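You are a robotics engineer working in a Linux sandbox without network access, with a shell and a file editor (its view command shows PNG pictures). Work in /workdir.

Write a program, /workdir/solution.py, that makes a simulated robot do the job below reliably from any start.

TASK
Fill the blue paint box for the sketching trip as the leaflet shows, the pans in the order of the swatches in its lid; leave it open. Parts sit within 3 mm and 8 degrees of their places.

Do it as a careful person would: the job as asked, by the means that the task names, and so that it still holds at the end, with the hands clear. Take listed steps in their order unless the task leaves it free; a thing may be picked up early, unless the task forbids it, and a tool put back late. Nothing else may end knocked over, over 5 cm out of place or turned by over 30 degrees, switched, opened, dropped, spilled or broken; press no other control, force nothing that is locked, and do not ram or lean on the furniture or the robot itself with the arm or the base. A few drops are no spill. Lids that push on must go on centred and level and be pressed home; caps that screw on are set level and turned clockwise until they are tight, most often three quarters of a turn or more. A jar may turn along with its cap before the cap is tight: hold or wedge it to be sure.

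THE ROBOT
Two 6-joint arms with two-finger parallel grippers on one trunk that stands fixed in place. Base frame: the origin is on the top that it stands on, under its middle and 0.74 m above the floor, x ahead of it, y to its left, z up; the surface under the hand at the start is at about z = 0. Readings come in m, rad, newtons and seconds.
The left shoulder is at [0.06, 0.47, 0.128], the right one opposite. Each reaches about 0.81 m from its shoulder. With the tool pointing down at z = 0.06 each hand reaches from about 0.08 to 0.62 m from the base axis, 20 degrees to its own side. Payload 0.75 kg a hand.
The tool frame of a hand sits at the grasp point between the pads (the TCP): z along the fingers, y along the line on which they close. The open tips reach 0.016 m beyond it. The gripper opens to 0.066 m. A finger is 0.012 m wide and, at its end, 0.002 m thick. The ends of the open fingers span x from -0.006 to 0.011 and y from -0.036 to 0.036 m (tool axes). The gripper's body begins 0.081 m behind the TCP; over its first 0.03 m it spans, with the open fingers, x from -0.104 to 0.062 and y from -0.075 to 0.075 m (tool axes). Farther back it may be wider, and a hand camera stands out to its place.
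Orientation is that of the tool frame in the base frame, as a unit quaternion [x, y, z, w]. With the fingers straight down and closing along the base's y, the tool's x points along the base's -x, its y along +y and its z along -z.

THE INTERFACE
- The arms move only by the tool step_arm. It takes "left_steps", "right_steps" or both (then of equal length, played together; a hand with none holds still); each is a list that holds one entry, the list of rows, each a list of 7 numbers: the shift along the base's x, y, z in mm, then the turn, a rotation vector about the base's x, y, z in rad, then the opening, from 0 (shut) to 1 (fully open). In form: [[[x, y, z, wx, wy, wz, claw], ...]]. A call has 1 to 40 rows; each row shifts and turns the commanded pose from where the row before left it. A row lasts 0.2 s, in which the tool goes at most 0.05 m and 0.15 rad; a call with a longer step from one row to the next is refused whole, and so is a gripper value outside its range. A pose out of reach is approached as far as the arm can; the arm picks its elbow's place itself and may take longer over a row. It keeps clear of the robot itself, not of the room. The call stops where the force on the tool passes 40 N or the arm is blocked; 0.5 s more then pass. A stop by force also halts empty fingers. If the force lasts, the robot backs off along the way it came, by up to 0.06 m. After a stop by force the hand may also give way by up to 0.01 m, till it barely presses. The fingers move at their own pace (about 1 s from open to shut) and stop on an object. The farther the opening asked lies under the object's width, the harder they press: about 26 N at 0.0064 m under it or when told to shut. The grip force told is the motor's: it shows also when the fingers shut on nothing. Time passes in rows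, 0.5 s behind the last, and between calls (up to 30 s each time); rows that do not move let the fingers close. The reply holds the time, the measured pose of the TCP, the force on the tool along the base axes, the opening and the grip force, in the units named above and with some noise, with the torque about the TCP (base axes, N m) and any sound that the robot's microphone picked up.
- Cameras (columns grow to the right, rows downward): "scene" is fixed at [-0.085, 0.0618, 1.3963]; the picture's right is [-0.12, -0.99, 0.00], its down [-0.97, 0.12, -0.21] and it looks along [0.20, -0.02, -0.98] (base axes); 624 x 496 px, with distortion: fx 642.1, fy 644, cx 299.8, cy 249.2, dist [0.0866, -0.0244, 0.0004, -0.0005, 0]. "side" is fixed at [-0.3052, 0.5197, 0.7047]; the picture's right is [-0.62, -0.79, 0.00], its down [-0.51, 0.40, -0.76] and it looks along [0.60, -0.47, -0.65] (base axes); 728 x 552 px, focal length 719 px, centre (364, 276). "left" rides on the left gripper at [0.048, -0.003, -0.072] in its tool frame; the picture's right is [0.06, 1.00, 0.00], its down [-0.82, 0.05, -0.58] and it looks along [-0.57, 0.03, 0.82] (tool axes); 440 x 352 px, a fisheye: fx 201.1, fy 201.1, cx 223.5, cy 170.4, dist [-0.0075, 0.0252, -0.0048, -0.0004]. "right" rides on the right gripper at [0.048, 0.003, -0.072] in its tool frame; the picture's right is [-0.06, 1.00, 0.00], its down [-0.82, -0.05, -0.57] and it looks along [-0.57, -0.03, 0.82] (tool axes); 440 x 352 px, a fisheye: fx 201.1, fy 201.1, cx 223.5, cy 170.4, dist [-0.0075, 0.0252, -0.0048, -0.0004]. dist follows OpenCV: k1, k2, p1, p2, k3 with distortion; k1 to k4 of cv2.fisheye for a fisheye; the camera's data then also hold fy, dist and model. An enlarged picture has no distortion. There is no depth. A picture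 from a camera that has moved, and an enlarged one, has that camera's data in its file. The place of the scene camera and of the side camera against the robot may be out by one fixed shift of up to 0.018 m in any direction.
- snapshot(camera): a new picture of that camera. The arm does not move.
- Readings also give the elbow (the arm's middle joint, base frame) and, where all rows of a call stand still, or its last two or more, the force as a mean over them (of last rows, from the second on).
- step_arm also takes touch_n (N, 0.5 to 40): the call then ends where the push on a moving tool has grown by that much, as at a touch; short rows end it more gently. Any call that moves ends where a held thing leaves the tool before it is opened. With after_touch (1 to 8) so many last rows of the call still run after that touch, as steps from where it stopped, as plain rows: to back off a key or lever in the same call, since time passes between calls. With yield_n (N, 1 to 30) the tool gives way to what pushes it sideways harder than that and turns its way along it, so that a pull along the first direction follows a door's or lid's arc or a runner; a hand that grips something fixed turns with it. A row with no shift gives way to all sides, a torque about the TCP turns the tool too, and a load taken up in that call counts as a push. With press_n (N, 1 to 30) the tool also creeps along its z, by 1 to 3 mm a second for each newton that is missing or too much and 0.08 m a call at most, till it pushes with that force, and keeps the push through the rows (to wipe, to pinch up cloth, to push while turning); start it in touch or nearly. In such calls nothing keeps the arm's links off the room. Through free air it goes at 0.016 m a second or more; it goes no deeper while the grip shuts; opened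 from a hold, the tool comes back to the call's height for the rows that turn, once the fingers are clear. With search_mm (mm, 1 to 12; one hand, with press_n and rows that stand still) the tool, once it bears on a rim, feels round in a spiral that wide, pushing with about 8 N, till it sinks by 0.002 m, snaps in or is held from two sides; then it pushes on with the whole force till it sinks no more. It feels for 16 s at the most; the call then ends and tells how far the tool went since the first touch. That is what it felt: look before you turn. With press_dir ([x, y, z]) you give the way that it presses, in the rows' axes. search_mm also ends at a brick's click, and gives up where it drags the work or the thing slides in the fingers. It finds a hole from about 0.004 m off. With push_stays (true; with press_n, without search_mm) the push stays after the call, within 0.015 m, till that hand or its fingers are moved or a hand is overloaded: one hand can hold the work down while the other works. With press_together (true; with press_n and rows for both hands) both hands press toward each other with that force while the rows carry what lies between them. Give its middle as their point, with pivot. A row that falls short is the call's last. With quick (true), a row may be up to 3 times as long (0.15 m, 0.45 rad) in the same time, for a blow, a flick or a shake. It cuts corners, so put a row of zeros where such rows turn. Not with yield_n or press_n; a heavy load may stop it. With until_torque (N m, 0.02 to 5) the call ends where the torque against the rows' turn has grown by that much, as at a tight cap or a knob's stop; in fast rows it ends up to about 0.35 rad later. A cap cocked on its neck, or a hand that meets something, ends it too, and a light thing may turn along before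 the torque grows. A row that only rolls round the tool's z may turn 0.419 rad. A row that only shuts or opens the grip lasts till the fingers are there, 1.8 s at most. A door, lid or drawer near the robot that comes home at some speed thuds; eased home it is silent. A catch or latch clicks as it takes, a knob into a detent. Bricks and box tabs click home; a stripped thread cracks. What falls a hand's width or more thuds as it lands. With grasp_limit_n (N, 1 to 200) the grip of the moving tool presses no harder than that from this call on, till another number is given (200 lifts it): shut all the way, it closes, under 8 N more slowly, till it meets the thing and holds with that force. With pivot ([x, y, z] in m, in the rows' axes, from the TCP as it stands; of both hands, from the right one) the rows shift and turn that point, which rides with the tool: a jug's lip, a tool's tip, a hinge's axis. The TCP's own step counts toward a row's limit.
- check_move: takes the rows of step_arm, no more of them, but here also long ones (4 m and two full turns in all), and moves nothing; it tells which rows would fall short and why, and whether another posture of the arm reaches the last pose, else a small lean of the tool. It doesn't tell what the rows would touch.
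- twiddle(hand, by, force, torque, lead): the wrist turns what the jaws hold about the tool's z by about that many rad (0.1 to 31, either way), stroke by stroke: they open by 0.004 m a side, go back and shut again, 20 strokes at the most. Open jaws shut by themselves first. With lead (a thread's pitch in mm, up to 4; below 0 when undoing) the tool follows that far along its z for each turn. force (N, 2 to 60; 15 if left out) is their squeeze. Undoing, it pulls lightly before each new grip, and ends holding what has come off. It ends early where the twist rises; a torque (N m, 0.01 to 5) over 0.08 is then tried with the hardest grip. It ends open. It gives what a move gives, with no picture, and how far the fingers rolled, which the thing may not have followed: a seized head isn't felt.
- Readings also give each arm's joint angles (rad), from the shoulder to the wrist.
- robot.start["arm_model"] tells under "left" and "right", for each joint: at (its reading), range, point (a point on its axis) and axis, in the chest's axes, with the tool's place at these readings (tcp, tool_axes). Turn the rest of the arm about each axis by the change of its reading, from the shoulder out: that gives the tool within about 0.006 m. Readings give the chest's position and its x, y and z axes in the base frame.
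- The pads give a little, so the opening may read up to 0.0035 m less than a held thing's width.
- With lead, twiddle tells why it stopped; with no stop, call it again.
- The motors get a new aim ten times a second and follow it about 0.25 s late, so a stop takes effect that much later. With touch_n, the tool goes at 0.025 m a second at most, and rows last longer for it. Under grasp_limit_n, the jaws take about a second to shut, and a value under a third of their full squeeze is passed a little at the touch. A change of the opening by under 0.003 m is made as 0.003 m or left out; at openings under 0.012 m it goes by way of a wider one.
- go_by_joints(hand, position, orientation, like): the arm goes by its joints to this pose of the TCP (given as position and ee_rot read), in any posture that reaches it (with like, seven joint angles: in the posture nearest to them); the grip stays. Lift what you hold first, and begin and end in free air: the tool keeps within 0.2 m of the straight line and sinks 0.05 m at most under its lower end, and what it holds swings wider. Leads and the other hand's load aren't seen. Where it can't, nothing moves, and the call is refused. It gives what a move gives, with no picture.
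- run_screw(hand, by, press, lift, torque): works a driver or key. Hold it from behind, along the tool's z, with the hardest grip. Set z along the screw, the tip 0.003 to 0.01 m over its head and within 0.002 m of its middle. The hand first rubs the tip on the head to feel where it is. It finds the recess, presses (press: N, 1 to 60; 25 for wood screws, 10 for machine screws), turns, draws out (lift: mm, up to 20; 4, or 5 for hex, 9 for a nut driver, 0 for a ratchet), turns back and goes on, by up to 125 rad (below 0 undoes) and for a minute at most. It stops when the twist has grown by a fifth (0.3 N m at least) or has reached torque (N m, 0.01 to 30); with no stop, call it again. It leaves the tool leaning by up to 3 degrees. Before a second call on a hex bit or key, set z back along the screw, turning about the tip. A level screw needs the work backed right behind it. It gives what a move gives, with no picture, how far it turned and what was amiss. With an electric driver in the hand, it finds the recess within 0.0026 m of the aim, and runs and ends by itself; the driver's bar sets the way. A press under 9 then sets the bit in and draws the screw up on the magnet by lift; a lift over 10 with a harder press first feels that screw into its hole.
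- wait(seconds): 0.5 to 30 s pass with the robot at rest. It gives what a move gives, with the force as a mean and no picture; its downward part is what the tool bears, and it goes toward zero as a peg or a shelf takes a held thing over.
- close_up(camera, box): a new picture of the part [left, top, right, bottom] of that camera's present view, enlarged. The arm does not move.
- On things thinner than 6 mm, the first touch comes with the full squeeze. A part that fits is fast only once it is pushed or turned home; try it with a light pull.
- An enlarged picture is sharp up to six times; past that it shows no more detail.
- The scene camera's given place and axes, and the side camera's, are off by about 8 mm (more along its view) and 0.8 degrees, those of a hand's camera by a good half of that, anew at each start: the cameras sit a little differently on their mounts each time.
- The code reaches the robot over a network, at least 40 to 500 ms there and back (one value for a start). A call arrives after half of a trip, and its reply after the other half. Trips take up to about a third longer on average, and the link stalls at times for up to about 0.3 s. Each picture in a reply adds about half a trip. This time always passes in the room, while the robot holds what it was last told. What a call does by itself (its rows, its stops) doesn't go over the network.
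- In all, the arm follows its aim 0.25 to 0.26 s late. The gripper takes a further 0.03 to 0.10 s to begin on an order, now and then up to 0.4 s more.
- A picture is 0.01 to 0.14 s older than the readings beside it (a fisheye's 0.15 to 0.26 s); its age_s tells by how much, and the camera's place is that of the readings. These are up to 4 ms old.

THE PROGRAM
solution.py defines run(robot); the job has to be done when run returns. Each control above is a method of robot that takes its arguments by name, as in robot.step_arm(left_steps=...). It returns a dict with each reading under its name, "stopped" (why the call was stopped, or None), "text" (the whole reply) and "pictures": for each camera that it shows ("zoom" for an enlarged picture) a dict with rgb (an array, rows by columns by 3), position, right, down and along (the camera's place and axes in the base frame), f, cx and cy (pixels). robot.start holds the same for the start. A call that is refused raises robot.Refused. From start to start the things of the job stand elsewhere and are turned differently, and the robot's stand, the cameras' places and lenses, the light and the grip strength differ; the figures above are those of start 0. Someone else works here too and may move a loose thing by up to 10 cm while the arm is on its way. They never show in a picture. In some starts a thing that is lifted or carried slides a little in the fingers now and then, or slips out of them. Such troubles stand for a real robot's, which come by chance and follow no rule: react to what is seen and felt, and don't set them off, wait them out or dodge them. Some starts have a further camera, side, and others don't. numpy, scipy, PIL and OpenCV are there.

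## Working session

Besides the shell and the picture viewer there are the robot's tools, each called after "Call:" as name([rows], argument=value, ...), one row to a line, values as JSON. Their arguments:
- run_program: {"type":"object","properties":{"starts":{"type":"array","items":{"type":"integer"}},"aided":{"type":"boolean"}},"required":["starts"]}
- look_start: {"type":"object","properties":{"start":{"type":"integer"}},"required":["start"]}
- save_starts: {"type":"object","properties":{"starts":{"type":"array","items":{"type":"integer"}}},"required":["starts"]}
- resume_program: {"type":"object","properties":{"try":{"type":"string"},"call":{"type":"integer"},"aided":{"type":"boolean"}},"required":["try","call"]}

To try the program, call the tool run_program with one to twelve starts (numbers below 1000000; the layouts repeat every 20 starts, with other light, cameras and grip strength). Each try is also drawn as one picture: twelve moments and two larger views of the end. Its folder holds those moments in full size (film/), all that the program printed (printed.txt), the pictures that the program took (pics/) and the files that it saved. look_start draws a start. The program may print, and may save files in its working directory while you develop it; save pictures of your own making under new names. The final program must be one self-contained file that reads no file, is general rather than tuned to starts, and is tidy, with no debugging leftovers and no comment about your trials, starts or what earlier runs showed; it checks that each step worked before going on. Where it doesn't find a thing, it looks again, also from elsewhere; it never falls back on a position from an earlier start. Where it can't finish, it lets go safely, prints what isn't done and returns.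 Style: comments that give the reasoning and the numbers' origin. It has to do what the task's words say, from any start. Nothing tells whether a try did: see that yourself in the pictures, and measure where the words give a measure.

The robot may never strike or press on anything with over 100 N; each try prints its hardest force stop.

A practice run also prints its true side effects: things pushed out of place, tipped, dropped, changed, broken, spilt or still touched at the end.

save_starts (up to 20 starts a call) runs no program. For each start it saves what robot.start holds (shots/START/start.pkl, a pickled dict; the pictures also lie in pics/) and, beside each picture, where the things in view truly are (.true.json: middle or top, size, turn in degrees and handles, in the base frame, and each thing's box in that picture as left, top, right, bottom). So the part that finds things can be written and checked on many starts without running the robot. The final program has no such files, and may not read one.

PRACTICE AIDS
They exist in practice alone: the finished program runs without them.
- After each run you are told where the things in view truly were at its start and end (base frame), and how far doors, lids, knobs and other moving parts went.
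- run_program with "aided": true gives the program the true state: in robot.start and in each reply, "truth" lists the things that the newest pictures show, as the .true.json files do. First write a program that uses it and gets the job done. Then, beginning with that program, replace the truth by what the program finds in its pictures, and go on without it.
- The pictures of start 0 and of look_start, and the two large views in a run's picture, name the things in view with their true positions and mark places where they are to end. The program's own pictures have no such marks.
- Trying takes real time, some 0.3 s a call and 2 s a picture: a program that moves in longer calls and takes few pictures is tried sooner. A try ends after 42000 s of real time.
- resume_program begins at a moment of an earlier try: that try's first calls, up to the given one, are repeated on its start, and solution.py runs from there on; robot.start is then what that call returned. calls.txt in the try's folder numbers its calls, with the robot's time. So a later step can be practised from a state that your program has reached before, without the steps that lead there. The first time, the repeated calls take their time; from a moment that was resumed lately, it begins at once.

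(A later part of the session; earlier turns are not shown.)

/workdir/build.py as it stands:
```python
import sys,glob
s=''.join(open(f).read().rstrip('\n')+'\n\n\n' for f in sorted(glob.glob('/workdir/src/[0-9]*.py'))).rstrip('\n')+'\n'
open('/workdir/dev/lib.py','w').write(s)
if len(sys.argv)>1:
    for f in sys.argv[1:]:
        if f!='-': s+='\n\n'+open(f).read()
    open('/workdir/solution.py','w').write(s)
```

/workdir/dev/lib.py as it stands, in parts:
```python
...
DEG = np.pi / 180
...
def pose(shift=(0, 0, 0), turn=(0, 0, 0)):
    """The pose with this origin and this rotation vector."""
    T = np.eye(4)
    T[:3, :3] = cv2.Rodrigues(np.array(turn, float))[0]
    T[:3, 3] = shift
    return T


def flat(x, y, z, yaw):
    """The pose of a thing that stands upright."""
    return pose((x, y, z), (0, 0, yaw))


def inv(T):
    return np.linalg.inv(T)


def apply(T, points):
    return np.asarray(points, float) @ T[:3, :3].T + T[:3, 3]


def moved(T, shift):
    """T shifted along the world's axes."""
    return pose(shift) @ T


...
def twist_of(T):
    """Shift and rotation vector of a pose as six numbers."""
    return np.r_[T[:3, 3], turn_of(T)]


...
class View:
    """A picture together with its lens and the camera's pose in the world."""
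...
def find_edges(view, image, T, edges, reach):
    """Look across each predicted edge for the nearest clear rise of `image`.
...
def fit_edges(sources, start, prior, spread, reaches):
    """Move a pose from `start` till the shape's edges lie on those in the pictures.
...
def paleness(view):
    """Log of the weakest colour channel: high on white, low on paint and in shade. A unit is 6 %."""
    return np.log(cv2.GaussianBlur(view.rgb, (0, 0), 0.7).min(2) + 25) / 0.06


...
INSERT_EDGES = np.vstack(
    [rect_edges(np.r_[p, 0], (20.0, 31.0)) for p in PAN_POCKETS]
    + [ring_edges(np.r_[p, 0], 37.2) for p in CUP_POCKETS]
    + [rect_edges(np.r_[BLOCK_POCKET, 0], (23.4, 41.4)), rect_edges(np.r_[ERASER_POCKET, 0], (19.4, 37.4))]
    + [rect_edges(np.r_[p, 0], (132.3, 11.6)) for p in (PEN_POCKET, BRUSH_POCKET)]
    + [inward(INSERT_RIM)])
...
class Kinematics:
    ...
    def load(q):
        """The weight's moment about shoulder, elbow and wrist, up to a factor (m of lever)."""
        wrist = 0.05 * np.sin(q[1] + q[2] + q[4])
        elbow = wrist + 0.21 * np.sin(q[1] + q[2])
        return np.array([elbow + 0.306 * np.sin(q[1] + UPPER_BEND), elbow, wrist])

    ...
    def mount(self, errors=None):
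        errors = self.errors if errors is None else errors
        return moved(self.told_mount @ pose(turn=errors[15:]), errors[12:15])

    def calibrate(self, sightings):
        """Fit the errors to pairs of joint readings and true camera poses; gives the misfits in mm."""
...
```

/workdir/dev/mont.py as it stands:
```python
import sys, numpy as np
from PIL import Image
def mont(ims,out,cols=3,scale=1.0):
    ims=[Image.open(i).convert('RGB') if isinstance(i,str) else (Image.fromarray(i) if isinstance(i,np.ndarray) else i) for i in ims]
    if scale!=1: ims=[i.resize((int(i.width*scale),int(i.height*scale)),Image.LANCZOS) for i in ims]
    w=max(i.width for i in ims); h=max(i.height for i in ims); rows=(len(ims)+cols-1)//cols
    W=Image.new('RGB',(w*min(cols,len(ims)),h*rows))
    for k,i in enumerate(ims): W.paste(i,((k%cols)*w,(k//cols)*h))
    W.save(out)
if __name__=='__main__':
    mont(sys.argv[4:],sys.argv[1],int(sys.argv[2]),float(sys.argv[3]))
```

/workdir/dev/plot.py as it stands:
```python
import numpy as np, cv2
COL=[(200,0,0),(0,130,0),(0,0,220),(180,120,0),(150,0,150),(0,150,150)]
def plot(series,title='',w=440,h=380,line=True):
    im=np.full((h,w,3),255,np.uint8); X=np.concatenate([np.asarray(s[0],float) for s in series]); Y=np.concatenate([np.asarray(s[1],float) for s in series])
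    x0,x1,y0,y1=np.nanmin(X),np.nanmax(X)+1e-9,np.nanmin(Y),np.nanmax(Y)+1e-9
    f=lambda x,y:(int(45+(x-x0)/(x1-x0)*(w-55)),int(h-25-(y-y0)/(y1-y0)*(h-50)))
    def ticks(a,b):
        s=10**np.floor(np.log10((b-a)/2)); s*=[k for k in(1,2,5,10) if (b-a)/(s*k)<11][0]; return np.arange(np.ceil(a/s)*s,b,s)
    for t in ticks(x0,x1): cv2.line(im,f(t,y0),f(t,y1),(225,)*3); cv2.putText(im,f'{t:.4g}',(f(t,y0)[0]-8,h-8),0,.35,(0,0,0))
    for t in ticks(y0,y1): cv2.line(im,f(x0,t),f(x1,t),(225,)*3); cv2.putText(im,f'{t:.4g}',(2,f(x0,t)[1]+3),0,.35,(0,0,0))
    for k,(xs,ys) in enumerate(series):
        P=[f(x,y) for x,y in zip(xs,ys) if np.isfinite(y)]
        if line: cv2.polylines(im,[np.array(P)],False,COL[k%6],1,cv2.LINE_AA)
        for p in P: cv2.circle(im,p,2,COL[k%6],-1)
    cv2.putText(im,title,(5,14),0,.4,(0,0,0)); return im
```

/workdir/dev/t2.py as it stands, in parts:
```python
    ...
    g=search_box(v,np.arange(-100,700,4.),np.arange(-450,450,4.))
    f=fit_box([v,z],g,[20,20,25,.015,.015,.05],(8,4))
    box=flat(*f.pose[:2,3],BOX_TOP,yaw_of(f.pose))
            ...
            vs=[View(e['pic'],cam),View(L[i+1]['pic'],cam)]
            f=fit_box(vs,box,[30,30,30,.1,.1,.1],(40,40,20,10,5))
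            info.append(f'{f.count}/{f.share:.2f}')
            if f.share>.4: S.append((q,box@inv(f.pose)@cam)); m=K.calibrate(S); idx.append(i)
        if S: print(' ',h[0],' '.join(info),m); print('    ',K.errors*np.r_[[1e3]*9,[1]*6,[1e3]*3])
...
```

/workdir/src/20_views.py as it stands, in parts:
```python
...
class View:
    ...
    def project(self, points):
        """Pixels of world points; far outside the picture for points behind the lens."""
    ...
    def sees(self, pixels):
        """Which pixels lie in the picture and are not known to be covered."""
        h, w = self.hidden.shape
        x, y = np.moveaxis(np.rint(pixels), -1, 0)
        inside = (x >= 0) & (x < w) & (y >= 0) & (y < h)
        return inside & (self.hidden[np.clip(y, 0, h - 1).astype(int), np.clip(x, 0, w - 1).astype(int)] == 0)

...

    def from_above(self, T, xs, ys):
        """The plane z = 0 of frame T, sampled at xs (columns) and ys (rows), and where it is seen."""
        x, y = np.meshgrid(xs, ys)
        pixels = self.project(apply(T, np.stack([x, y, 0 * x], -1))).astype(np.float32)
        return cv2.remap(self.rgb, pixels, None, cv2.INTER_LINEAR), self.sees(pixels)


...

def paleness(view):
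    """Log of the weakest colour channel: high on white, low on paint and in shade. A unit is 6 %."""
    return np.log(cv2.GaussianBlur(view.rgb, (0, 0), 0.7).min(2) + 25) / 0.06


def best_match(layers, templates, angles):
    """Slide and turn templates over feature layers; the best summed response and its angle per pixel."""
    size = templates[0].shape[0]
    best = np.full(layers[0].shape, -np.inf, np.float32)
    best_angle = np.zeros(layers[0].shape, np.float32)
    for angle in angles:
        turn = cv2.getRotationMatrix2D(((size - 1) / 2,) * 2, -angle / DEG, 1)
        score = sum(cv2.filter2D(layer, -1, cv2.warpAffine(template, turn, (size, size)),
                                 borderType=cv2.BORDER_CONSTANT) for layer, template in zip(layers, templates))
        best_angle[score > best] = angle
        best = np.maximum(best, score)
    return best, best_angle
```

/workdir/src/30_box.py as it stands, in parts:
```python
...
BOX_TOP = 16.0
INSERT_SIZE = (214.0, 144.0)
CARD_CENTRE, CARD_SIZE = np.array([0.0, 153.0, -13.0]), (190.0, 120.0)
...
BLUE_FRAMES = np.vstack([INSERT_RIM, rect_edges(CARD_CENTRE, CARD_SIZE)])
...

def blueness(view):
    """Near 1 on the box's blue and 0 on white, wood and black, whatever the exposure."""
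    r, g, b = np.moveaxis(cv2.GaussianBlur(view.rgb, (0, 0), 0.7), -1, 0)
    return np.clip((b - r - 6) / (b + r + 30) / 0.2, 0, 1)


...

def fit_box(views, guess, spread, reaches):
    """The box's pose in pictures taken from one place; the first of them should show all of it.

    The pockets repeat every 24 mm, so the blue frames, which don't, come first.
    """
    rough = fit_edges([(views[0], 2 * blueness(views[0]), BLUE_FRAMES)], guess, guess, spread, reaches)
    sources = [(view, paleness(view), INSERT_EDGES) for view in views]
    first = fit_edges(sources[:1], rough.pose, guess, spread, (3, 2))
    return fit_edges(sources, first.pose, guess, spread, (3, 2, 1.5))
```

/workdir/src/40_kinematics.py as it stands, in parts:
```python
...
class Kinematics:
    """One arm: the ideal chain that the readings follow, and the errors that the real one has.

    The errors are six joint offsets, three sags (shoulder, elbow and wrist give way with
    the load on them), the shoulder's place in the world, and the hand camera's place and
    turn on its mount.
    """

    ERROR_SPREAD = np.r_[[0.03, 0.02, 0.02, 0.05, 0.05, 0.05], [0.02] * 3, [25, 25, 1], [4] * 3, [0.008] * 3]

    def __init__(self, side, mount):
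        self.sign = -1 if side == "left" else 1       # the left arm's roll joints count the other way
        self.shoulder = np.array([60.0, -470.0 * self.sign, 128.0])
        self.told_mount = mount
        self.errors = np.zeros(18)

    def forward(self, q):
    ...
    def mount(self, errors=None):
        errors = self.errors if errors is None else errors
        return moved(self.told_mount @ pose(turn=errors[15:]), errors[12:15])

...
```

View /workdir/dev/m.png

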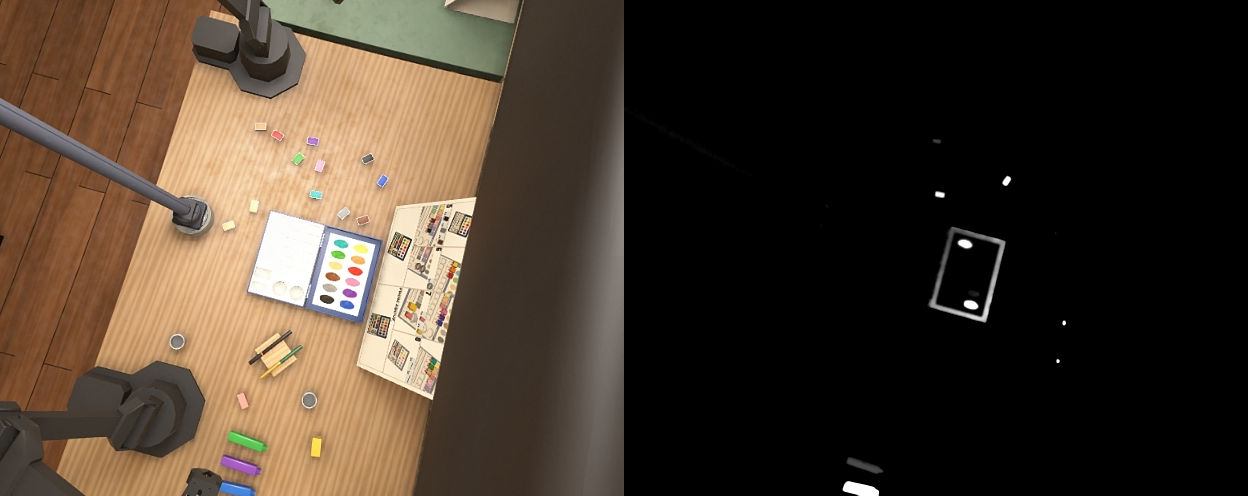

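```bash
cd /workdir && python3 - <<'E'
import re
p='src/20_views.py'; s=open(p).read()
s=s.replace('''    def from_above(self, T, xs, ys):
        """The plane z = 0 of frame T, sampled at xs (columns) and ys (rows), and where it is seen."""
        x, y = np.meshgrid(xs, ys)
        pixels = self.project(apply(T, np.stack([x, y, 0 * x], -1))).astype(np.float32)
        return cv2.remap(self.rgb, pixels, None, cv2.INTER_LINEAR), self.sees(pixels)
''','''    def from_above(self, xs, ys, z):
        """The picture redrawn on the level plane z, at xs (columns) and ys (rows), and where it is seen."""
        x, y = np.meshgrid(xs, ys)
        pixels = self.project(np.stack([x, y, np.full(x.shape, z)], -1)).astype(np.float32)
        return cv2.remap(self.rgb, pixels, None, cv2.INTER_LINEAR), self.sees(pixels)
''')
open(p,'w').write(s)
p='src/30_box.py'; s=open(p).read()
a=s.index('def blueness'); b=s.index('def fit_box')
s=s[:a]+'''def blueness(rgb):
    """Near 1 on the box's blue and 0 on white, wood and black, whatever the exposure."""
    r, _, b = np.moveaxis(cv2.GaussianBlur(rgb, (0, 0), 0.7), -1, 0)
    return np.clip((b - r - 6) / (b + r + 30) / 0.2, 0, 1)


def search_box(view, xs, ys):
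    """The box's rough pose: a blue frame with a pale card in it, next to a pale insert on darker wood."""
    cell = xs[1] - xs[0]
    rgb, seen = view.from_above(xs, ys, BOX_TOP)
    pale = np.clip(np.log((rgb.min(2) + 1) / np.median(rgb.min(2)[seen] + 1)) / 0.4, 0, 1)
    grid = np.arange(-int(270 / cell), int(270 / cell) + 1) * cell
    x, y = np.meshgrid(grid, grid)

    def within(centre, size, margin=0):
        return 1.0 * ((abs(x - centre[0]) < size[0] / 2 + margin) & (abs(y - centre[1]) < size[1] / 2 + margin))

    insert, card = within((0, 0), INSERT_SIZE), within(CARD_CENTRE, CARD_SIZE)
    lid_frame = within(CARD_CENTRE, CARD_SIZE, 15) - card
    surround = within((0, 0), INSERT_SIZE, 20) - insert
    templates = [lid_frame / lid_frame.sum() - card / card.sum(),
                 (insert / insert.sum() - surround / surround.sum() + card / card.sum()) / 2]
    score, angle = best_match([blueness(rgb) * seen, pale * seen], templates, np.arange(0, 360, 3) * DEG)
    i, j = np.unravel_index(np.argmax(score), score.shape)
    return flat(xs[j], ys[i], BOX_TOP, angle[i, j])


'''+s[b:]
s=s.replace('2 * blueness(views[0])','2 * blueness(views[0].rgb)')
open(p,'w').write(s)
E
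python3 build.py; cd dev; sed -i 's/fit_box(\[v,z\]/fit_box([z]/; s/\.05\],(8,4))/.05],(24,12,6))/' t2.py; python3 t2.py
```

```text
start 1 scene 1160 1.0 [-0.   0.   8.7 15.8 -4.8 -0. ] 0.8
  l 1391/0.95 1946/0.93 1524/0.92 1767/0.85 1626/0.77 1856/0.80 757/0.33 1609/0.81 [0.9 0.8 0.9 0.8 0.7 0.7 2.1]
     [  9.1  -1.   -4.9  -4.5 -21.5  -8.7   1.8   4.   -6.6  32.3 -11.8   0.2  -6.4   2.5   8.1   4.7   2.8   1.7]
  r 351/0.21 1965/0.86 1077/0.90 1408/0.75 1109/0.59 1521/0.66 1436/0.67 1174/0.71 [0.7 1.1 1.1 0.9 0.7 1.6 1.5]
     [ 14.9   2.7   5.4 -60.4  10.5  -6.2   1.9  -2.   -6.3  33.5  -7.9   0.4  -4.    1.6   8.8  -4.6   0.2  -0.4]
start 2 scene 1160 1.0 [ 0.   0.  24.9 10.8  7.7  0. ] 0.7
  l 1373/0.94 2066/0.91 1482/0.90 1711/0.82 1517/0.71 1719/0.74 1725/0.74 1555/0.78 [0.6 0.6 0.8 0.9 0.5 1.  0.9 0.6]
     [  4.5   4.6   7.5 -40.8 -35.3 -33.   -8.8  -0.2   0.6  -7.4   9.6   0.1  -1.1  -0.4  -4.3  -6.7   2.9   3.2]
  r 1211/0.81 1896/0.83 1344/0.90 1439/0.70 1180/0.56 1466/0.63 1389/0.60 1150/0.63 [0.8 0.7 0.8 1.1 0.6 1.2 1.  2.4]
     [ 22.8  -4.4   7.9 -51.5 -30.4 -12.1   9.6  -0.4   0.2  -0.5  15.6   0.5   2.5   3.   -7.8   6.2   1.2  -0.2]
start 3 scene 1160 1.0 [ 0.   0.   0.7  3.7  5.9 -0. ] 0.7
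  l 1544/0.97 2074/0.91 1516/0.94 1742/0.82 1358/0.63 1552/0.67 1757/0.76 1709/0.79 [1.1 0.8 0.6 0.7 0.6 1.  0.8 1.1]
     [-30.7  -4.8   2.4  65.6  20.   62.3   2.4   5.4  -3.9   0.6  12.2   0.2   0.6  -2.9  -0.4  -9.3   3.6   1.3]
  r 1135/0.76 1768/0.79 1340/0.86 1499/0.72 1136/0.53 477/0.30 1513/0.65 1304/0.68 [0.7 1.2 0.8 0.8 0.7 1.9 1.6]
     [ 10.9  -2.1   1.6  -4.1 -42.    5.4  -2.   -3.8  -8.6  -1.9  10.8  -0.    3.1   0.    1.2   4.1  -0.9  -0.4]
start 6 scene 1159 1.0 [ -0.    0.    6.2   5.5 -12.3  -0. ] 0.7
start 8 scene 1159 1.0 [ 0.  -0.  33.6 -1.4 -6.1  0. ] 0.7
  l 1553/0.90 1698/0.84 1611/0.84 1828/0.79 1644/0.73 470/0.20 1603/0.69 1557/0.72 [1.5 1.4 1.2 0.9 1.6 1.6 2. ]
     [  9.3   4.3  -3.2 -16.4 -97.  -26.4 -12.9   2.1  -1.5 -26.5  -9.1   0.7   3.2  -0.7  -1.5  -6.6  -0.7   0.5]
  r 1094/0.74 1673/0.73 1076/0.83 1240/0.63 969/0.48 349/0.28 1492/0.64 1155/0.58 [1.3 1.4 1.1 1.6 0.8 2.4 2.8]
     [ -3.6 -22.8  30.7  51.9  15.6  77.8  13.2   4.6  -8.5   5.1  -8.9   1.4  -1.6   3.5   4.7   4.3  -2.1   0.1]
start 11 scene 1158 1.0 [ 0.   0.   5.5 -7.2  4.3  0. ] 0.7
  l 1568/0.98 1978/0.94 1517/0.92 1845/0.87 1748/0.80 1966/0.85 1946/0.84 1868/0.84 [1.1 0.8 0.8 0.5 0.7 0.7 0.9 1.1]
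     [-33.4  -5.4   3.9  91.2 -13.6 -30.9  -1.8   3.6  -3.8  -9.4   8.5  -0.   -5.5   3.2  12.6  -7.1  -3.6  -2.3]
  r 1199/0.83 1918/0.84 1199/0.90 1564/0.75 438/0.31 1514/0.65 1474/0.72 [0.5 0.8 0.7 0.6 1.6 1.1]
     [-4.   0.1 -3.  23.5  1.7 42.7  0.2  2.7 -1.1 -4.5  4.3  0.  -0.3 -1.9 -4.2 -1.5 -9.  -4.5]
start 14 scene 1160 1.0 [ 0.  -0.  -3.7  5.2  1.5 -0. ] 0.7
  l 1472/0.95 2025/0.94 1524/0.91 1713/0.80 1479/0.69 1401/0.60 1590/0.69 1554/0.74 [1.3 0.9 1.  0.7 0.6 0.7 0.8 0.8]
     [ -5.6   1.7   5.   14.3 -24.   20.3  -7.3  -0.1   0.5  10.5  -0.9   0.3  -2.    1.3   1.2 -11.8   1.4   0.1]
  r 1117/0.84 1913/0.89 1242/0.90 1566/0.78 1150/0.57 1253/0.54 901/0.39 458/0.27 [1.5 1.2 1.  0.9 0.7 3. ]
     [ 24.3 -29.1  22.  -31.3 -30.3 -20.7  21.    6.1  -9.3  17.9   3.   -0.1  -3.2  -1.1  10.1  -6.5  -3.5  -2.9]
start 15 scene 1160 1.0 [ 0.   0.   0.5 10.2  9.9 -0. ] 0.7
  l 1237/0.91 1906/0.84 [0.2 0.2]
     [-11.7   3.4   6.  -27.1  10.6  40.6   1.3   1.3   0.4  -8.3   8.9   0.1  -4.4  -4.8  -1.3   4.7   2.1   1.4]
start 17 scene 1160 1.0 [-0.   0.  -1.4 27.5 -6.2  0. ] 0.7
  l 1531/0.96 2132/0.94 1530/0.92 1710/0.82 1548/0.72 1458/0.63 953/0.41 1543/0.75 [ 2.1  3.9  1.9  3.4  2.8  5.8 17.8  5.4]
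     [-19.6  -2.1  10.1   9.6 -28.6 -35.8  54.4 -18.8  13.7  24.5  -4.8   5.    1.3  -0.7  -8.    2.5   0.3   1.5]
  r 1294/0.89 2049/0.91 1187/0.91 1620/0.82 604/0.30 493/0.34 626/0.27 1468/0.72 [0.5 0.5 0.4 0.3 0.8]
     [-11.    2.9  -2.4  43.8  20.6  -7.7 -21.7   2.6  -2.6  39.6  -7.1  -0.4  -3.9  -0.3   7.4   2.9  -6.2  -4.6]
start 18 scene 1160 1.0 [  0.    0.    1.9  -8.6 -10.    0. ] 0.7
  l 1511/0.95 2022/0.92 1466/0.92 1772/0.85 1547/0.71 1689/0.74 1827/0.79 1719/0.81 [0.8 0.9 1.  0.8 0.7 1.6 1.  0.8]
     [-21.6   1.2   6.2  55.2  -7.  -15.3  -2.5  -3.9   2.1  -9.6  -0.1  -0.2  -2.6  -0.2   3.2  -0.3  -2.3  -1.1]
  r 1130/0.88 1835/0.84 1237/0.89 1513/0.74 1097/0.56 1636/0.71 1712/0.74 1311/0.74 [0.9 0.6 0.8 0.8 0.8 1.  1.5 1.4]
     [ 15.6  -6.5  -2.1 -38.1 -27.   26.8   8.5   5.9  -0.4 -11.8  -0.1  -0.2  -4.1  -3.2   6.   -2.8  -2.    0.1]
start 19 scene 1160 1.0 [ 0.   0.  11.9 -4.5 12.5 -0. ] 0.7
  l 1527/0.94 2005/0.91 1565/0.90 1701/0.82 1627/0.76 1662/0.72 869/0.37 1508/0.75 [1.8 0.8 1.5 1.  1.  1.3 1.7]
     [  5.6   6.4  10.   -6.6 -39.9 -33.4 -10.7  -1.7   1.6 -11.3  14.    0.6   3.9   1.7   4.2  -7.6   3.1   2.8]
  r 1129/0.80 1806/0.79 1259/0.87 1435/0.71 1059/0.52 471/0.29 1582/0.68 1187/0.65 [0.6 1.1 0.8 1.2 0.6 2.  2.2]
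     [  5.   -3.6  11.8 -39.6 -19.8  11.6  -1.3  -0.8  -5.9 -12.5  19.9   0.7   1.5   1.9  -4.1  11.2   2.5   1.7]
```

```bash
cd /workdir/dev && cat > t4.py <<'E'
from lib import *
import pickle,sys,time
np.set_printoptions(precision=2,suppress=True,linewidth=200)
O=pickle.load(open('t2.pkl','rb'))
for s,h in((11,'left'),(18,'left'),(18,'right'),(3,'left'),(2,'left')):
    L=pickle.load(open(f'../runs/008_start{s}/log.pkl','rb'))['log']
    K,S,idx,box=O[s,h]
    for shift in(0,-.5,.5):
      SS=[[],[]]; D=[]
      for (q,cam),i in zip(S,idx):
        c=[]
        for k in(0,1):
            v=View(L[i+k]['pic'],cam); v.centre=v.centre+shift
            f=fit_edges([(v,paleness(v),INSERT_EDGES)],box,box,[30,30,30,.1,.1,.1],(3,2,1.5,1))
            c.append(box@inv(f.pose)@cam); SS[k].append((q,c[-1]))
        D.append(twist_of(inv(c[0])@c[1])*[1,1,1,1e3,1e3,1e3])
      print(s,h,shift,'zoom-fish',np.mean(D,0),np.std(D,0))
      if shift==0:
        for k in(0,1): print('   ',K.calibrate(SS[k]),K.errors[12:]*[1,1,1,1e3,1e3,1e3])
E
python3 t4.py
```

```text
11 left 0 zoom-fish [-0.18 -0.61 -0.44 -0.89 -1.02  0.82] [0.87 0.62 0.72 1.54 3.   0.83]
    [1.56 1.56 1.12 1.52 1.25 1.88 1.77 2.02] [-5.98  3.83 11.93 -6.92 -3.54 -2.3 ]
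    [0.93 0.81 0.77 0.62 0.62 0.66 0.75 0.99] [-5.53  3.14 12.79 -7.11 -4.01 -2.53]
11 left -0.5 zoom-fish [-0.28 -0.78 -0.41 -2.35  0.19  0.91] [0.91 0.67 0.75 2.28 3.28 0.94]
11 left 0.5 zoom-fish [-0.07 -0.44 -0.48  0.6  -2.24  0.7 ] [0.83 0.63 0.7  1.39 2.81 0.86]
18 left 0 zoom-fish [-0.09 -0.49 -0.63  0.06 -1.44  0.  ] [1.03 0.81 0.86 2.78 3.37 1.05]
    [1.43 1.71 1.43 1.85 1.34 2.96 2.01 2.59] [-3.1   0.36  2.85 -0.86 -1.76 -0.74]
    [0.88 0.97 0.96 0.81 0.68 1.03 1.13 0.82] [-2.62 -0.2   3.65 -0.02 -2.84 -1.46]
18 left -0.5 zoom-fish [-0.21 -0.67 -0.59 -1.46 -0.12  0.14] [1.08 0.85 0.9  3.26 3.71 1.16]
18 left 0.5 zoom-fish [ 0.03 -0.3  -0.67  1.62 -2.71 -0.12] [0.99 0.81 0.84 2.64 3.09 1.03]
18 right 0 zoom-fish [-0.46 -0.71 -0.47 -0.61 -0.02  0.79] [1.39 1.11 0.64 2.95 4.28 2.04]
    [1.16 1.85 1.34 1.49 0.83 2.13 2.24 2.95] [-4.38 -3.54  3.67 -3.51 -1.78  0.16]
    [0.51 0.63 0.83 0.66 0.57 0.99 1.32 1.21] [-3.96 -3.21  5.87 -3.41 -2.11 -0.02]
18 right -0.5 zoom-fish [-0.69 -0.76 -0.37 -1.37  1.77  1.36] [1.4  1.21 0.64 3.44 4.23 1.81]
18 right 0.5 zoom-fish [-0.22 -0.66 -0.59  0.11 -1.82  0.2 ] [1.4  1.03 0.7  2.77 4.48 2.35]
3 left 0 zoom-fish [-0.11 -0.59 -1.08 -0.29 -1.14  0.27] [1.06 1.13 1.11 4.51 3.28 1.09]
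    [1.63 2.19 1.24 1.94 2.02 3.38 1.85 3.02] [-0.02 -2.28 -1.07 -9.93  4.04  1.52]
    [0.96 0.99 0.7  0.76 0.57 0.68 0.82 1.04] [ 0.61 -2.87 -0.21 -9.36  2.83  0.69]
3 left -0.5 zoom-fish [-0.23 -0.76 -1.02 -1.74  0.18  0.37] [1.1  1.22 1.14 5.14 3.48 1.13]
3 left 0.5 zoom-fish [ 0.03 -0.39 -1.15  1.22 -2.49  0.12] [1.04 1.08 1.08 4.07 3.19 1.19]
2 left 0 zoom-fish [-0.39 -0.53 -0.58 -0.28  0.14  1.25] [1.27 0.64 0.91 2.78 4.52 1.05]
    [0.99 1.02 1.78 1.92 1.37 2.81 1.55 2.48] [-1.47  0.45 -6.95 -7.29  2.49  2.82]
    [0.63 0.67 0.78 0.79 0.58 0.75 0.84 0.56] [-1.09 -0.33 -4.1  -6.41  2.3   2.77]
2 left -0.5 zoom-fish [-0.5  -0.68 -0.53 -1.63  1.39  1.21] [1.34 0.73 0.95 3.4  4.84 1.13]
2 left 0.5 zoom-fish [-0.25 -0.35 -0.61  1.23 -1.28  1.18] [1.2  0.59 0.86 2.25 4.2  1.04]
```

```bash
cd /workdir/dev && cat > viz.py <<'E'
from lib import *
from mont import mont
def show_fit(v,T,E,image=None,reach=1.5,scale=2,gain=8,base=None):
    image=paleness(v) if image is None else image
    if callable(E): E=E(v,T)
    im=cv2.resize(np.clip(v.rgb,0,255).astype(np.uint8),None,fx=scale,fy=scale,interpolation=cv2.INTER_CUBIC) if base is None else base
    if base is None:
        hm=cv2.resize(v.hidden,None,fx=scale,fy=scale,interpolation=cv2.INTER_NEAREST); c,_=cv2.findContours(hm,cv2.RETR_LIST,cv2.CHAIN_APPROX_SIMPLE); cv2.drawContours(im,c,-1,(255,0,255),1)
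    P,F,A,W,n=find_edges(v,image,T,E,reach); px=v.project(apply(T,P)); m=((F-px)*A).sum(1)
    sc=lambda p:tuple(np.rint((p+.5)*scale-.5).astype(int).tolist())
    for p in v.project(apply(T,E[:,0])):
        if abs(p).max()<2000: cv2.circle(im,sc(p),0,(255,0,0),-1)
    for p,a,r in zip(px,A,m): cv2.line(im,sc(p),sc(p+a*r*gain),(0,160,0) if r>0 else (0,0,255),1)
    return im
E
cat > t5.py <<'E'
from viz import *
import pickle
O=pickle.load(open('t2.pkl','rb'))
s,h=3,'left'; ims=[]
L=pickle.load(open(f'../runs/008_start{s}/log.pkl','rb'))['log']
K,S,idx,box=O[s,h]
for j in(1,5):
    (q,cam),i=S[j],idx[j]
    for k in(0,1):
        v=View(L[i+k]['pic'],cam)
        f=fit_edges([(v,paleness(v),INSERT_EDGES)],box,box,[30,30,30,.1,.1,.1],(3,2,1.5,1))
        ims.append(show_fit(v,f.pose,INSERT_EDGES)[:640])
mont(ims,'m.png',2)
E
python3 t5.py
```

```text
(no output)
```

View /workdir/dev/m.png

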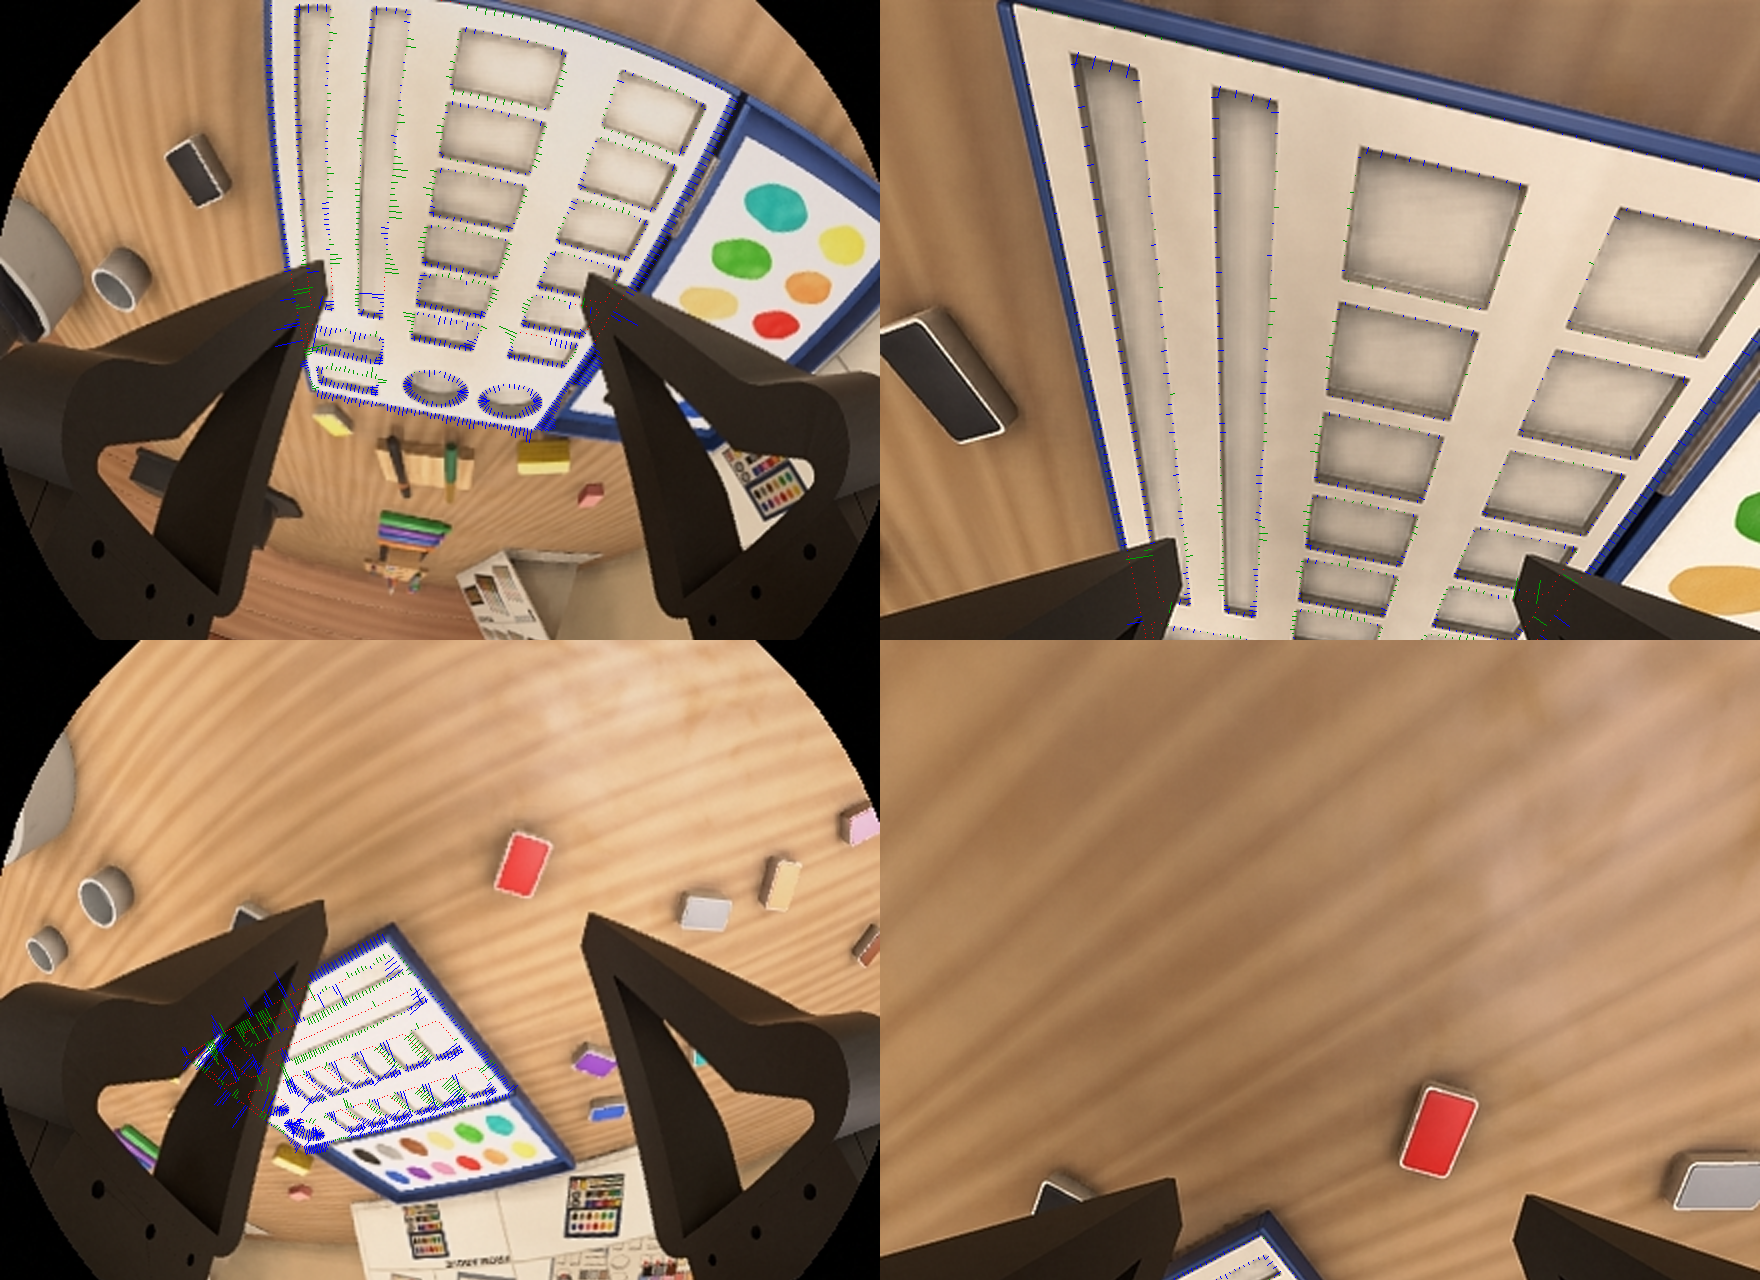

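```bash
cd /workdir && python3 - <<'E'
p='src/20_views.py'; s=open(p).read()
a=s.index('def paleness'); b=s.index('def best_match')
s=s[:a]+'''def paleness(view):
    """The weakest colour channel: high on white, low on paint and in shade.

    A unit is 6 % of the brightest thing nearby, so light and exposure drop out.
    """
    pale = cv2.GaussianBlur(view.rgb, (0, 0), 0.7).min(2)
    return pale / cv2.GaussianBlur(cv2.dilate(pale, np.ones((41, 41))) + 20, (0, 0), 15) / 0.06


'''+s[b:]
open(p,'w').write(s)
p='src/40_kinematics.py'; s=open(p).read()
s=s.replace("[4] * 3, [0.008] * 3]","[3, 3, 7], [0.008] * 3]")
s=s.replace("return moved(self.told_mount @ pose(turn=errors[15:]), errors[12:15])","return self.told_mount @ pose(errors[12:15], errors[15:])")
open(p,'w').write(s)
E
python3 build.py; cd dev; python3 t4.py | grep -v '0.5 zoom'
```

```text
11 left 0 zoom-fish [-0.24 -0.21 -0.5   0.62 -0.62  0.75] [0.54 0.31 0.61 1.25 2.17 0.33]
    [1.02 1.28 0.97 0.9  1.1  1.29 1.23 1.53] [ 3.29 -2.31 13.71 -7.58 -3.52 -2.62]
    [0.7  0.64 0.66 0.55 0.59 0.55 0.64 0.8 ] [ 2.73 -2.71 13.73 -6.94 -4.04 -2.89]
18 left 0 zoom-fish [-0.14 -0.14 -0.64  1.23 -1.04  0.43] [0.78 0.62 0.83 2.69 2.88 0.73]
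    [1.07 1.43 1.26 1.27 1.39 2.72 1.74 1.85] [ 0.12  0.32  4.6  -1.24 -2.06 -0.95]
    [0.6  0.71 0.84 0.68 0.62 0.97 0.96 0.76] [-0.36  0.15  4.18  0.16 -3.   -1.54]
18 right 0 zoom-fish [-0.4  -0.49 -0.41  0.05 -0.44  0.63] [0.82 0.79 0.41 1.85 2.56 1.73]
    [1.02 1.34 1.03 1.22 0.56 1.17 1.79 1.7 ] [-3.11  1.03  6.35 -3.76 -1.42  0.91]
    [0.56 0.53 0.79 0.7  0.51 1.   1.14 0.96] [-3.    0.05  7.1  -3.25 -1.76  0.74]
3 left 0 zoom-fish [-0.25 -0.25 -0.93  0.79 -0.51  0.57] [0.79 0.81 0.91 3.41 2.92 0.8 ]
    [1.15 1.66 1.13 1.24 1.82 2.56 1.18 2.48] [ -2.28   0.18  -0.96 -10.47   3.45   1.53]
    [0.6  0.83 0.57 0.67 0.57 0.63 0.77 0.91] [-2.89 -0.46 -0.9  -9.3   2.71  1.12]
2 left 0 zoom-fish [-0.24 -0.19 -0.62  1.03 -0.35  0.77] [0.89 0.58 0.82 2.66 3.37 0.85]
    [0.85 0.86 1.18 1.17 1.5  2.34 1.16 2.08] [ 0.13  4.28 -4.   -8.1   2.97  3.21]
    [0.51 0.42 0.67 0.68 0.61 0.63 0.69 0.62] [-0.42  3.25 -3.02 -6.34  2.13  2.7 ]
```

```bash
cd /workdir && python3 - <<'E'
p='src/30_box.py'; s=open(p).read()
a=s.index('def fit_box')
s=s[:a]+'''def rough_box(view, guess, spread, reaches):
    """The box's pose to about a pixel, in a picture that shows most of it.

    The pockets repeat every 24 mm, so the blue frames, which don't, come first. A wide
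    search can stray, so narrower ones are tried too, and the pockets decide.
    """
    frames, pockets = [(view, 2 * blueness(view.rgb), BLUE_FRAMES)], [(view, paleness(view), INSERT_EDGES)]
    fits = []
    for first in range(len(reaches)):
        start = fit_edges(frames, guess, guess, spread, reaches[first:]).pose
        fits.append(fit_edges(pockets, start, guess, spread, (3, 2, 1.5)))
    return max(fits, key=lambda fit: fit.count)
'''
open(p,'w').write(s)
E
python3 build.py; cd dev; python3 - <<'E'
s=open('t2.py').read()
s=s.replace("f=fit_box([z]","f=rough_box(z")
s=s.replace("f=fit_box(vs,box,[30,30,30,.1,.1,.1],(40,40,20,10,5))","sp=[30,30,30,.1,.1,.1]; f=rough_box(vs[0],box,sp,(40,40,20,10,5)); f=fit_edges([(vs[1],paleness(vs[1]),INSERT_EDGES)],f.pose,box,sp,(4,2,1.5))")
s=s.replace("if f.share>.4:","if f.share>.5 and f.count>300:")
open('t2.py','w').write(s)
E
python3 t2.py | grep -v '^     ' ; cat > t6.py <<'E'
from viz import *
import pickle
O=pickle.load(open('t2.pkl','rb')); ims=[]
for s in(1,2,3,11):
  L=pickle.load(open(f'../runs/008_start{s}/log.pkl','rb'))['log']
  for h in('left','right'):
    K,S,idx,box=O[s,h]
    e=[e for e in L if e['tag']=='f' and e['cam']==h][0]; v=View(e['pic'],K.mount()); w=e['read'][h+'_gripper_width']*500
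    im=(np.clip(v.rgb/255,0,1)**.5*255).astype(np.uint8).copy()
    for sg in(-1,1):
        for y in(w,w+2):
            P=v.project([(-6,sg*y,-5),(-6,sg*y,16),(6,sg*y,16),(6,sg*y,-5)]); cv2.polylines(im,[np.rint(P).astype(np.int32)],False,(255,0,0) if y==w else (0,255,0))
    ims.append(im[60:360])
mont(ims,'m.png',4)
E
python3 t6.py
```

```text
start 1 scene 1160 1.0 [ 0.   0.   8.2 15.7 -4.3  0. ] 0.8
  l 638/0.99 990/0.95 778/0.93 809/0.87 754/0.78 1054/0.91 473/0.41 794/0.96 [0.6 0.8 0.9 0.8 0.7 1.  2. ]
  r 177/0.25 1086/0.94 558/0.92 634/0.88 502/0.69 883/0.76 853/0.86 482/0.96 [0.4 0.5 0.5 0.4 0.4 0.9 0.8]
start 2 scene 1160 1.0 [ 0.   0.  24.5 10.4  8.3  0. ] 0.8
  l 604/1.00 1059/0.92 759/0.90 786/0.85 718/0.73 1046/0.90 1074/0.93 797/0.97 [0.5 0.4 0.7 0.7 0.6 0.6 0.7 0.7]
  r 585/0.99 1075/0.93 697/0.92 763/0.86 570/0.61 889/0.77 1039/0.90 566/0.86 [0.4 0.4 0.4 0.5 0.3 0.5 0.6 0.4]
start 3 scene 1160 1.0 [ 0.  -0.   0.   2.6  6.9  0. ] 0.8
  l 720/0.99 1066/0.93 784/0.94 817/0.86 682/0.69 899/0.78 1102/0.95 968/0.96 [0.5 0.8 0.6 0.7 0.6 0.6 0.8 0.9]
  r 583/0.99 1031/0.92 733/0.92 802/0.88 615/0.63 941/0.81 1031/0.89 679/0.89 [0.5 0.6 0.6 0.5 0.8 0.8 1.1 0.6]
start 6 scene 1160 1.0 [ 0.   0.   5.5  3.1 -9.7  0. ] 0.8
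  l 672/0.98 [0.]
start 8 scene 1157 1.0 [ 0.   0.  33.2  0.9 -5.8 -0. ] 0.8
  l 809/1.00 964/0.95 892/0.91 1038/0.89 861/0.78 1064/0.92 1044/0.90 948/0.94 [0.9 0.6 0.9 0.8 1.2 0.8 1.1 1.3]
  r 542/0.94 1033/0.90 606/0.92 644/0.81 512/0.60 680/0.59 978/0.84 657/0.78 [0.6 1.  0.6 0.6 0.8 1.4 1.2 0.9]
start 11 scene 1160 1.0 [ 0.   0.   4.8 -7.4  5.2 -0. ] 0.7
  l 727/1.00 996/0.96 781/0.94 832/0.87 829/0.80 1097/0.95 1119/0.96 1032/0.96 [0.6 0.6 0.7 0.6 0.6 0.6 0.6 0.8]
  r 529/0.97 1064/0.92 621/0.90 812/0.89 944/0.81 1048/0.90 843/0.94 [0.8 0.5 0.8 0.5 0.6 0.8 0.6]
start 14 scene 1160 1.0 [-0.   0.  -4.2  4.4  2.4 -0. ] 0.7
  l 692/0.99 1028/0.95 776/0.92 842/0.87 733/0.74 780/0.67 1064/0.92 875/0.93 [0.8 0.7 0.8 0.6 0.5 0.5 0.4 0.7]
  r 484/1.00 1042/0.97 652/0.91 748/0.87 567/0.67 773/0.67 1021/0.88 593/0.91 [1.1 0.5 0.6 0.8 0.7 0.9 0.8 1.1]
start 15 scene 1160 1.0 [ 0.   0.   0.1  8.9 10.3 -0. ] 0.8
  l 576/0.99 1086/0.94 [0.3 0.3]
start 17 scene 1160 1.0 [ 0.   0.  -2.  26.4 -5.7 -0. ] 0.8
  l 699/1.00 1087/0.95 781/0.93 809/0.86 741/0.74 831/0.72 1102/0.95 852/0.95 [0.5 0.4 0.6 0.3 0.4 0.6 0.6 0.5]
  r 521/0.95 1085/0.96 615/0.92 728/0.89 591/0.67 726/0.63 1057/0.91 799/0.92 [0.7 0.5 0.5 0.3 0.6 0.9 0.8 1.2]
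start 18 scene 1159 1.0 [  0.    0.    1.4 -10.2  -9.5   0. ] 0.7
  l 682/1.00 1023/0.93 755/0.92 789/0.85 745/0.73 971/0.86 1100/0.95 915/0.95 [0.6 0.7 0.8 0.7 0.6 1.  0.9 0.8]
  r 456/0.97 1007/0.92 641/0.89 790/0.90 560/0.70 1020/0.88 1041/0.90 578/0.93 [0.7 0.6 0.8 0.7 0.5 1.  1.2 1. ]
start 19 scene 1159 1.0 [ 0.   0.  11.4 -5.  12.8 -0. ] 0.7
  l 721/1.00 1064/0.95 839/0.94 794/0.86 770/0.78 1020/0.88 534/0.46 806/0.94 [1.  0.9 1.2 0.8 0.6 0.6 1.4]
  r 541/0.98 1073/0.93 677/0.91 734/0.85 541/0.62 833/0.72 1010/0.87 586/0.90 [0.5 0.7 0.3 0.5 0.7 0.7 1.  0.8]
```

View /workdir/dev/m.png

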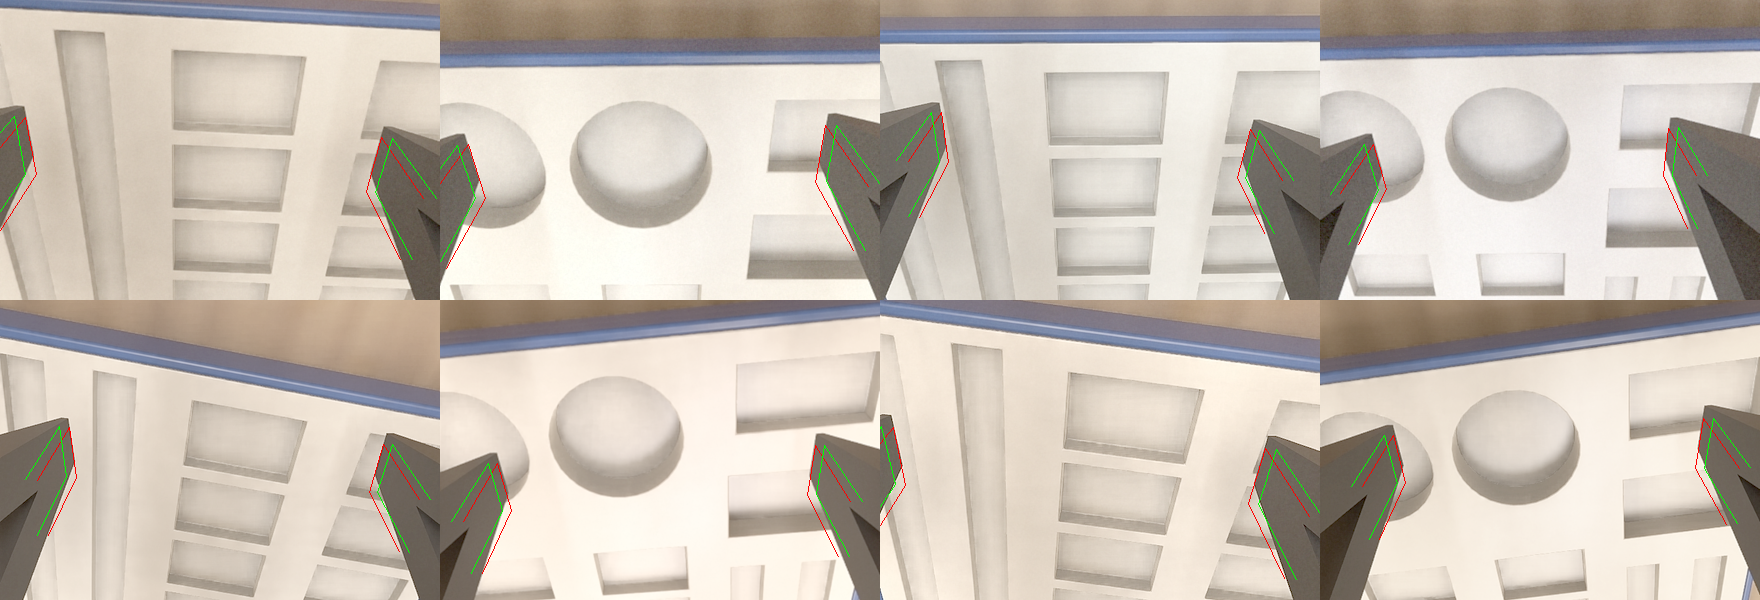

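```bash
cd /workdir/dev && cat > t7.py <<'E'
from viz import *
from plot import plot
import pickle
O=pickle.load(open('t2.pkl','rb')); A=[];B=[]
for s in(1,2,3,8,11,14,17,18,19):
  L=pickle.load(open(f'../runs/008_start{s}/log.pkl','rb'))['log']
  for h in('left','right'):
    K,S,idx,box=O[s,h]
    e=L[idx[1]+1]; v=View(e['pic'],K.mount()); w=e['read'][h+'_gripper_width']*500
    g=cv2.GaussianBlur(v.rgb.max(2),(0,0),1); m=(g<0.5*(np.percentile(g,80)+40)).astype(np.uint8); m[:200]=0
    m=cv2.morphologyEx(m,cv2.MORPH_OPEN,np.ones((3,3)))
    for c in cv2.findContours(m,cv2.RETR_EXTERNAL,cv2.CHAIN_APPROX_NONE)[0]:
        if cv2.contourArea(c)<4000: continue
        c=c[:,0].astype(float); c=c[(c[:,1]<436)&(c[:,0]>3)&(c[:,0]<436)]; sg=1 if c[:,0].mean()>220 else -1
        d=np.c_[(c-v.centre)/v.focal,np.ones(len(c))]@v.camera[:3,:3].T; o=v.camera[:3,3]
        P=o+d*((sg*w-o[1])/d[:,1])[:,None]; A.append(P[(P[:,2]>-40)&(P[:,2]<30)&(abs(P[:,0])<20)][::2])
        P=o+d*((8-o[0])/d[:,0])[:,None]; P[:,1]=sg*P[:,1]-w; B.append(P[(P[:,2]>-25)&(P[:,2]<30)&(abs(P[:,1])<30)][::2])
def pl(A,i,t):
    im=np.full((700,700,3),255,np.uint8)
    for k in range(-40,31,5):
        cv2.line(im,(0,(30-k)*10),(700,(30-k)*10),(220,)*3); cv2.putText(im,str(k),(0,(30-k)*10),0,.4,(0,0,0))
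        cv2.line(im,((k+35)*10,0),((k+35)*10,700),(220,)*3); cv2.putText(im,str(k),((k+35)*10,690),0,.4,(0,0,0))
    for n,P in enumerate(A):
        for p in P: cv2.circle(im,(int((p[i]+35)*10),int((30-p[2])*10)),0,((200,0,0),(0,0,200),(0,150,0),(150,100,0))[n%4],-1)
    return im
mont([pl(A,0,''),pl(B,1,'')],'m.png',2)
E
python3 t7.py
```

```text
(no output)
```

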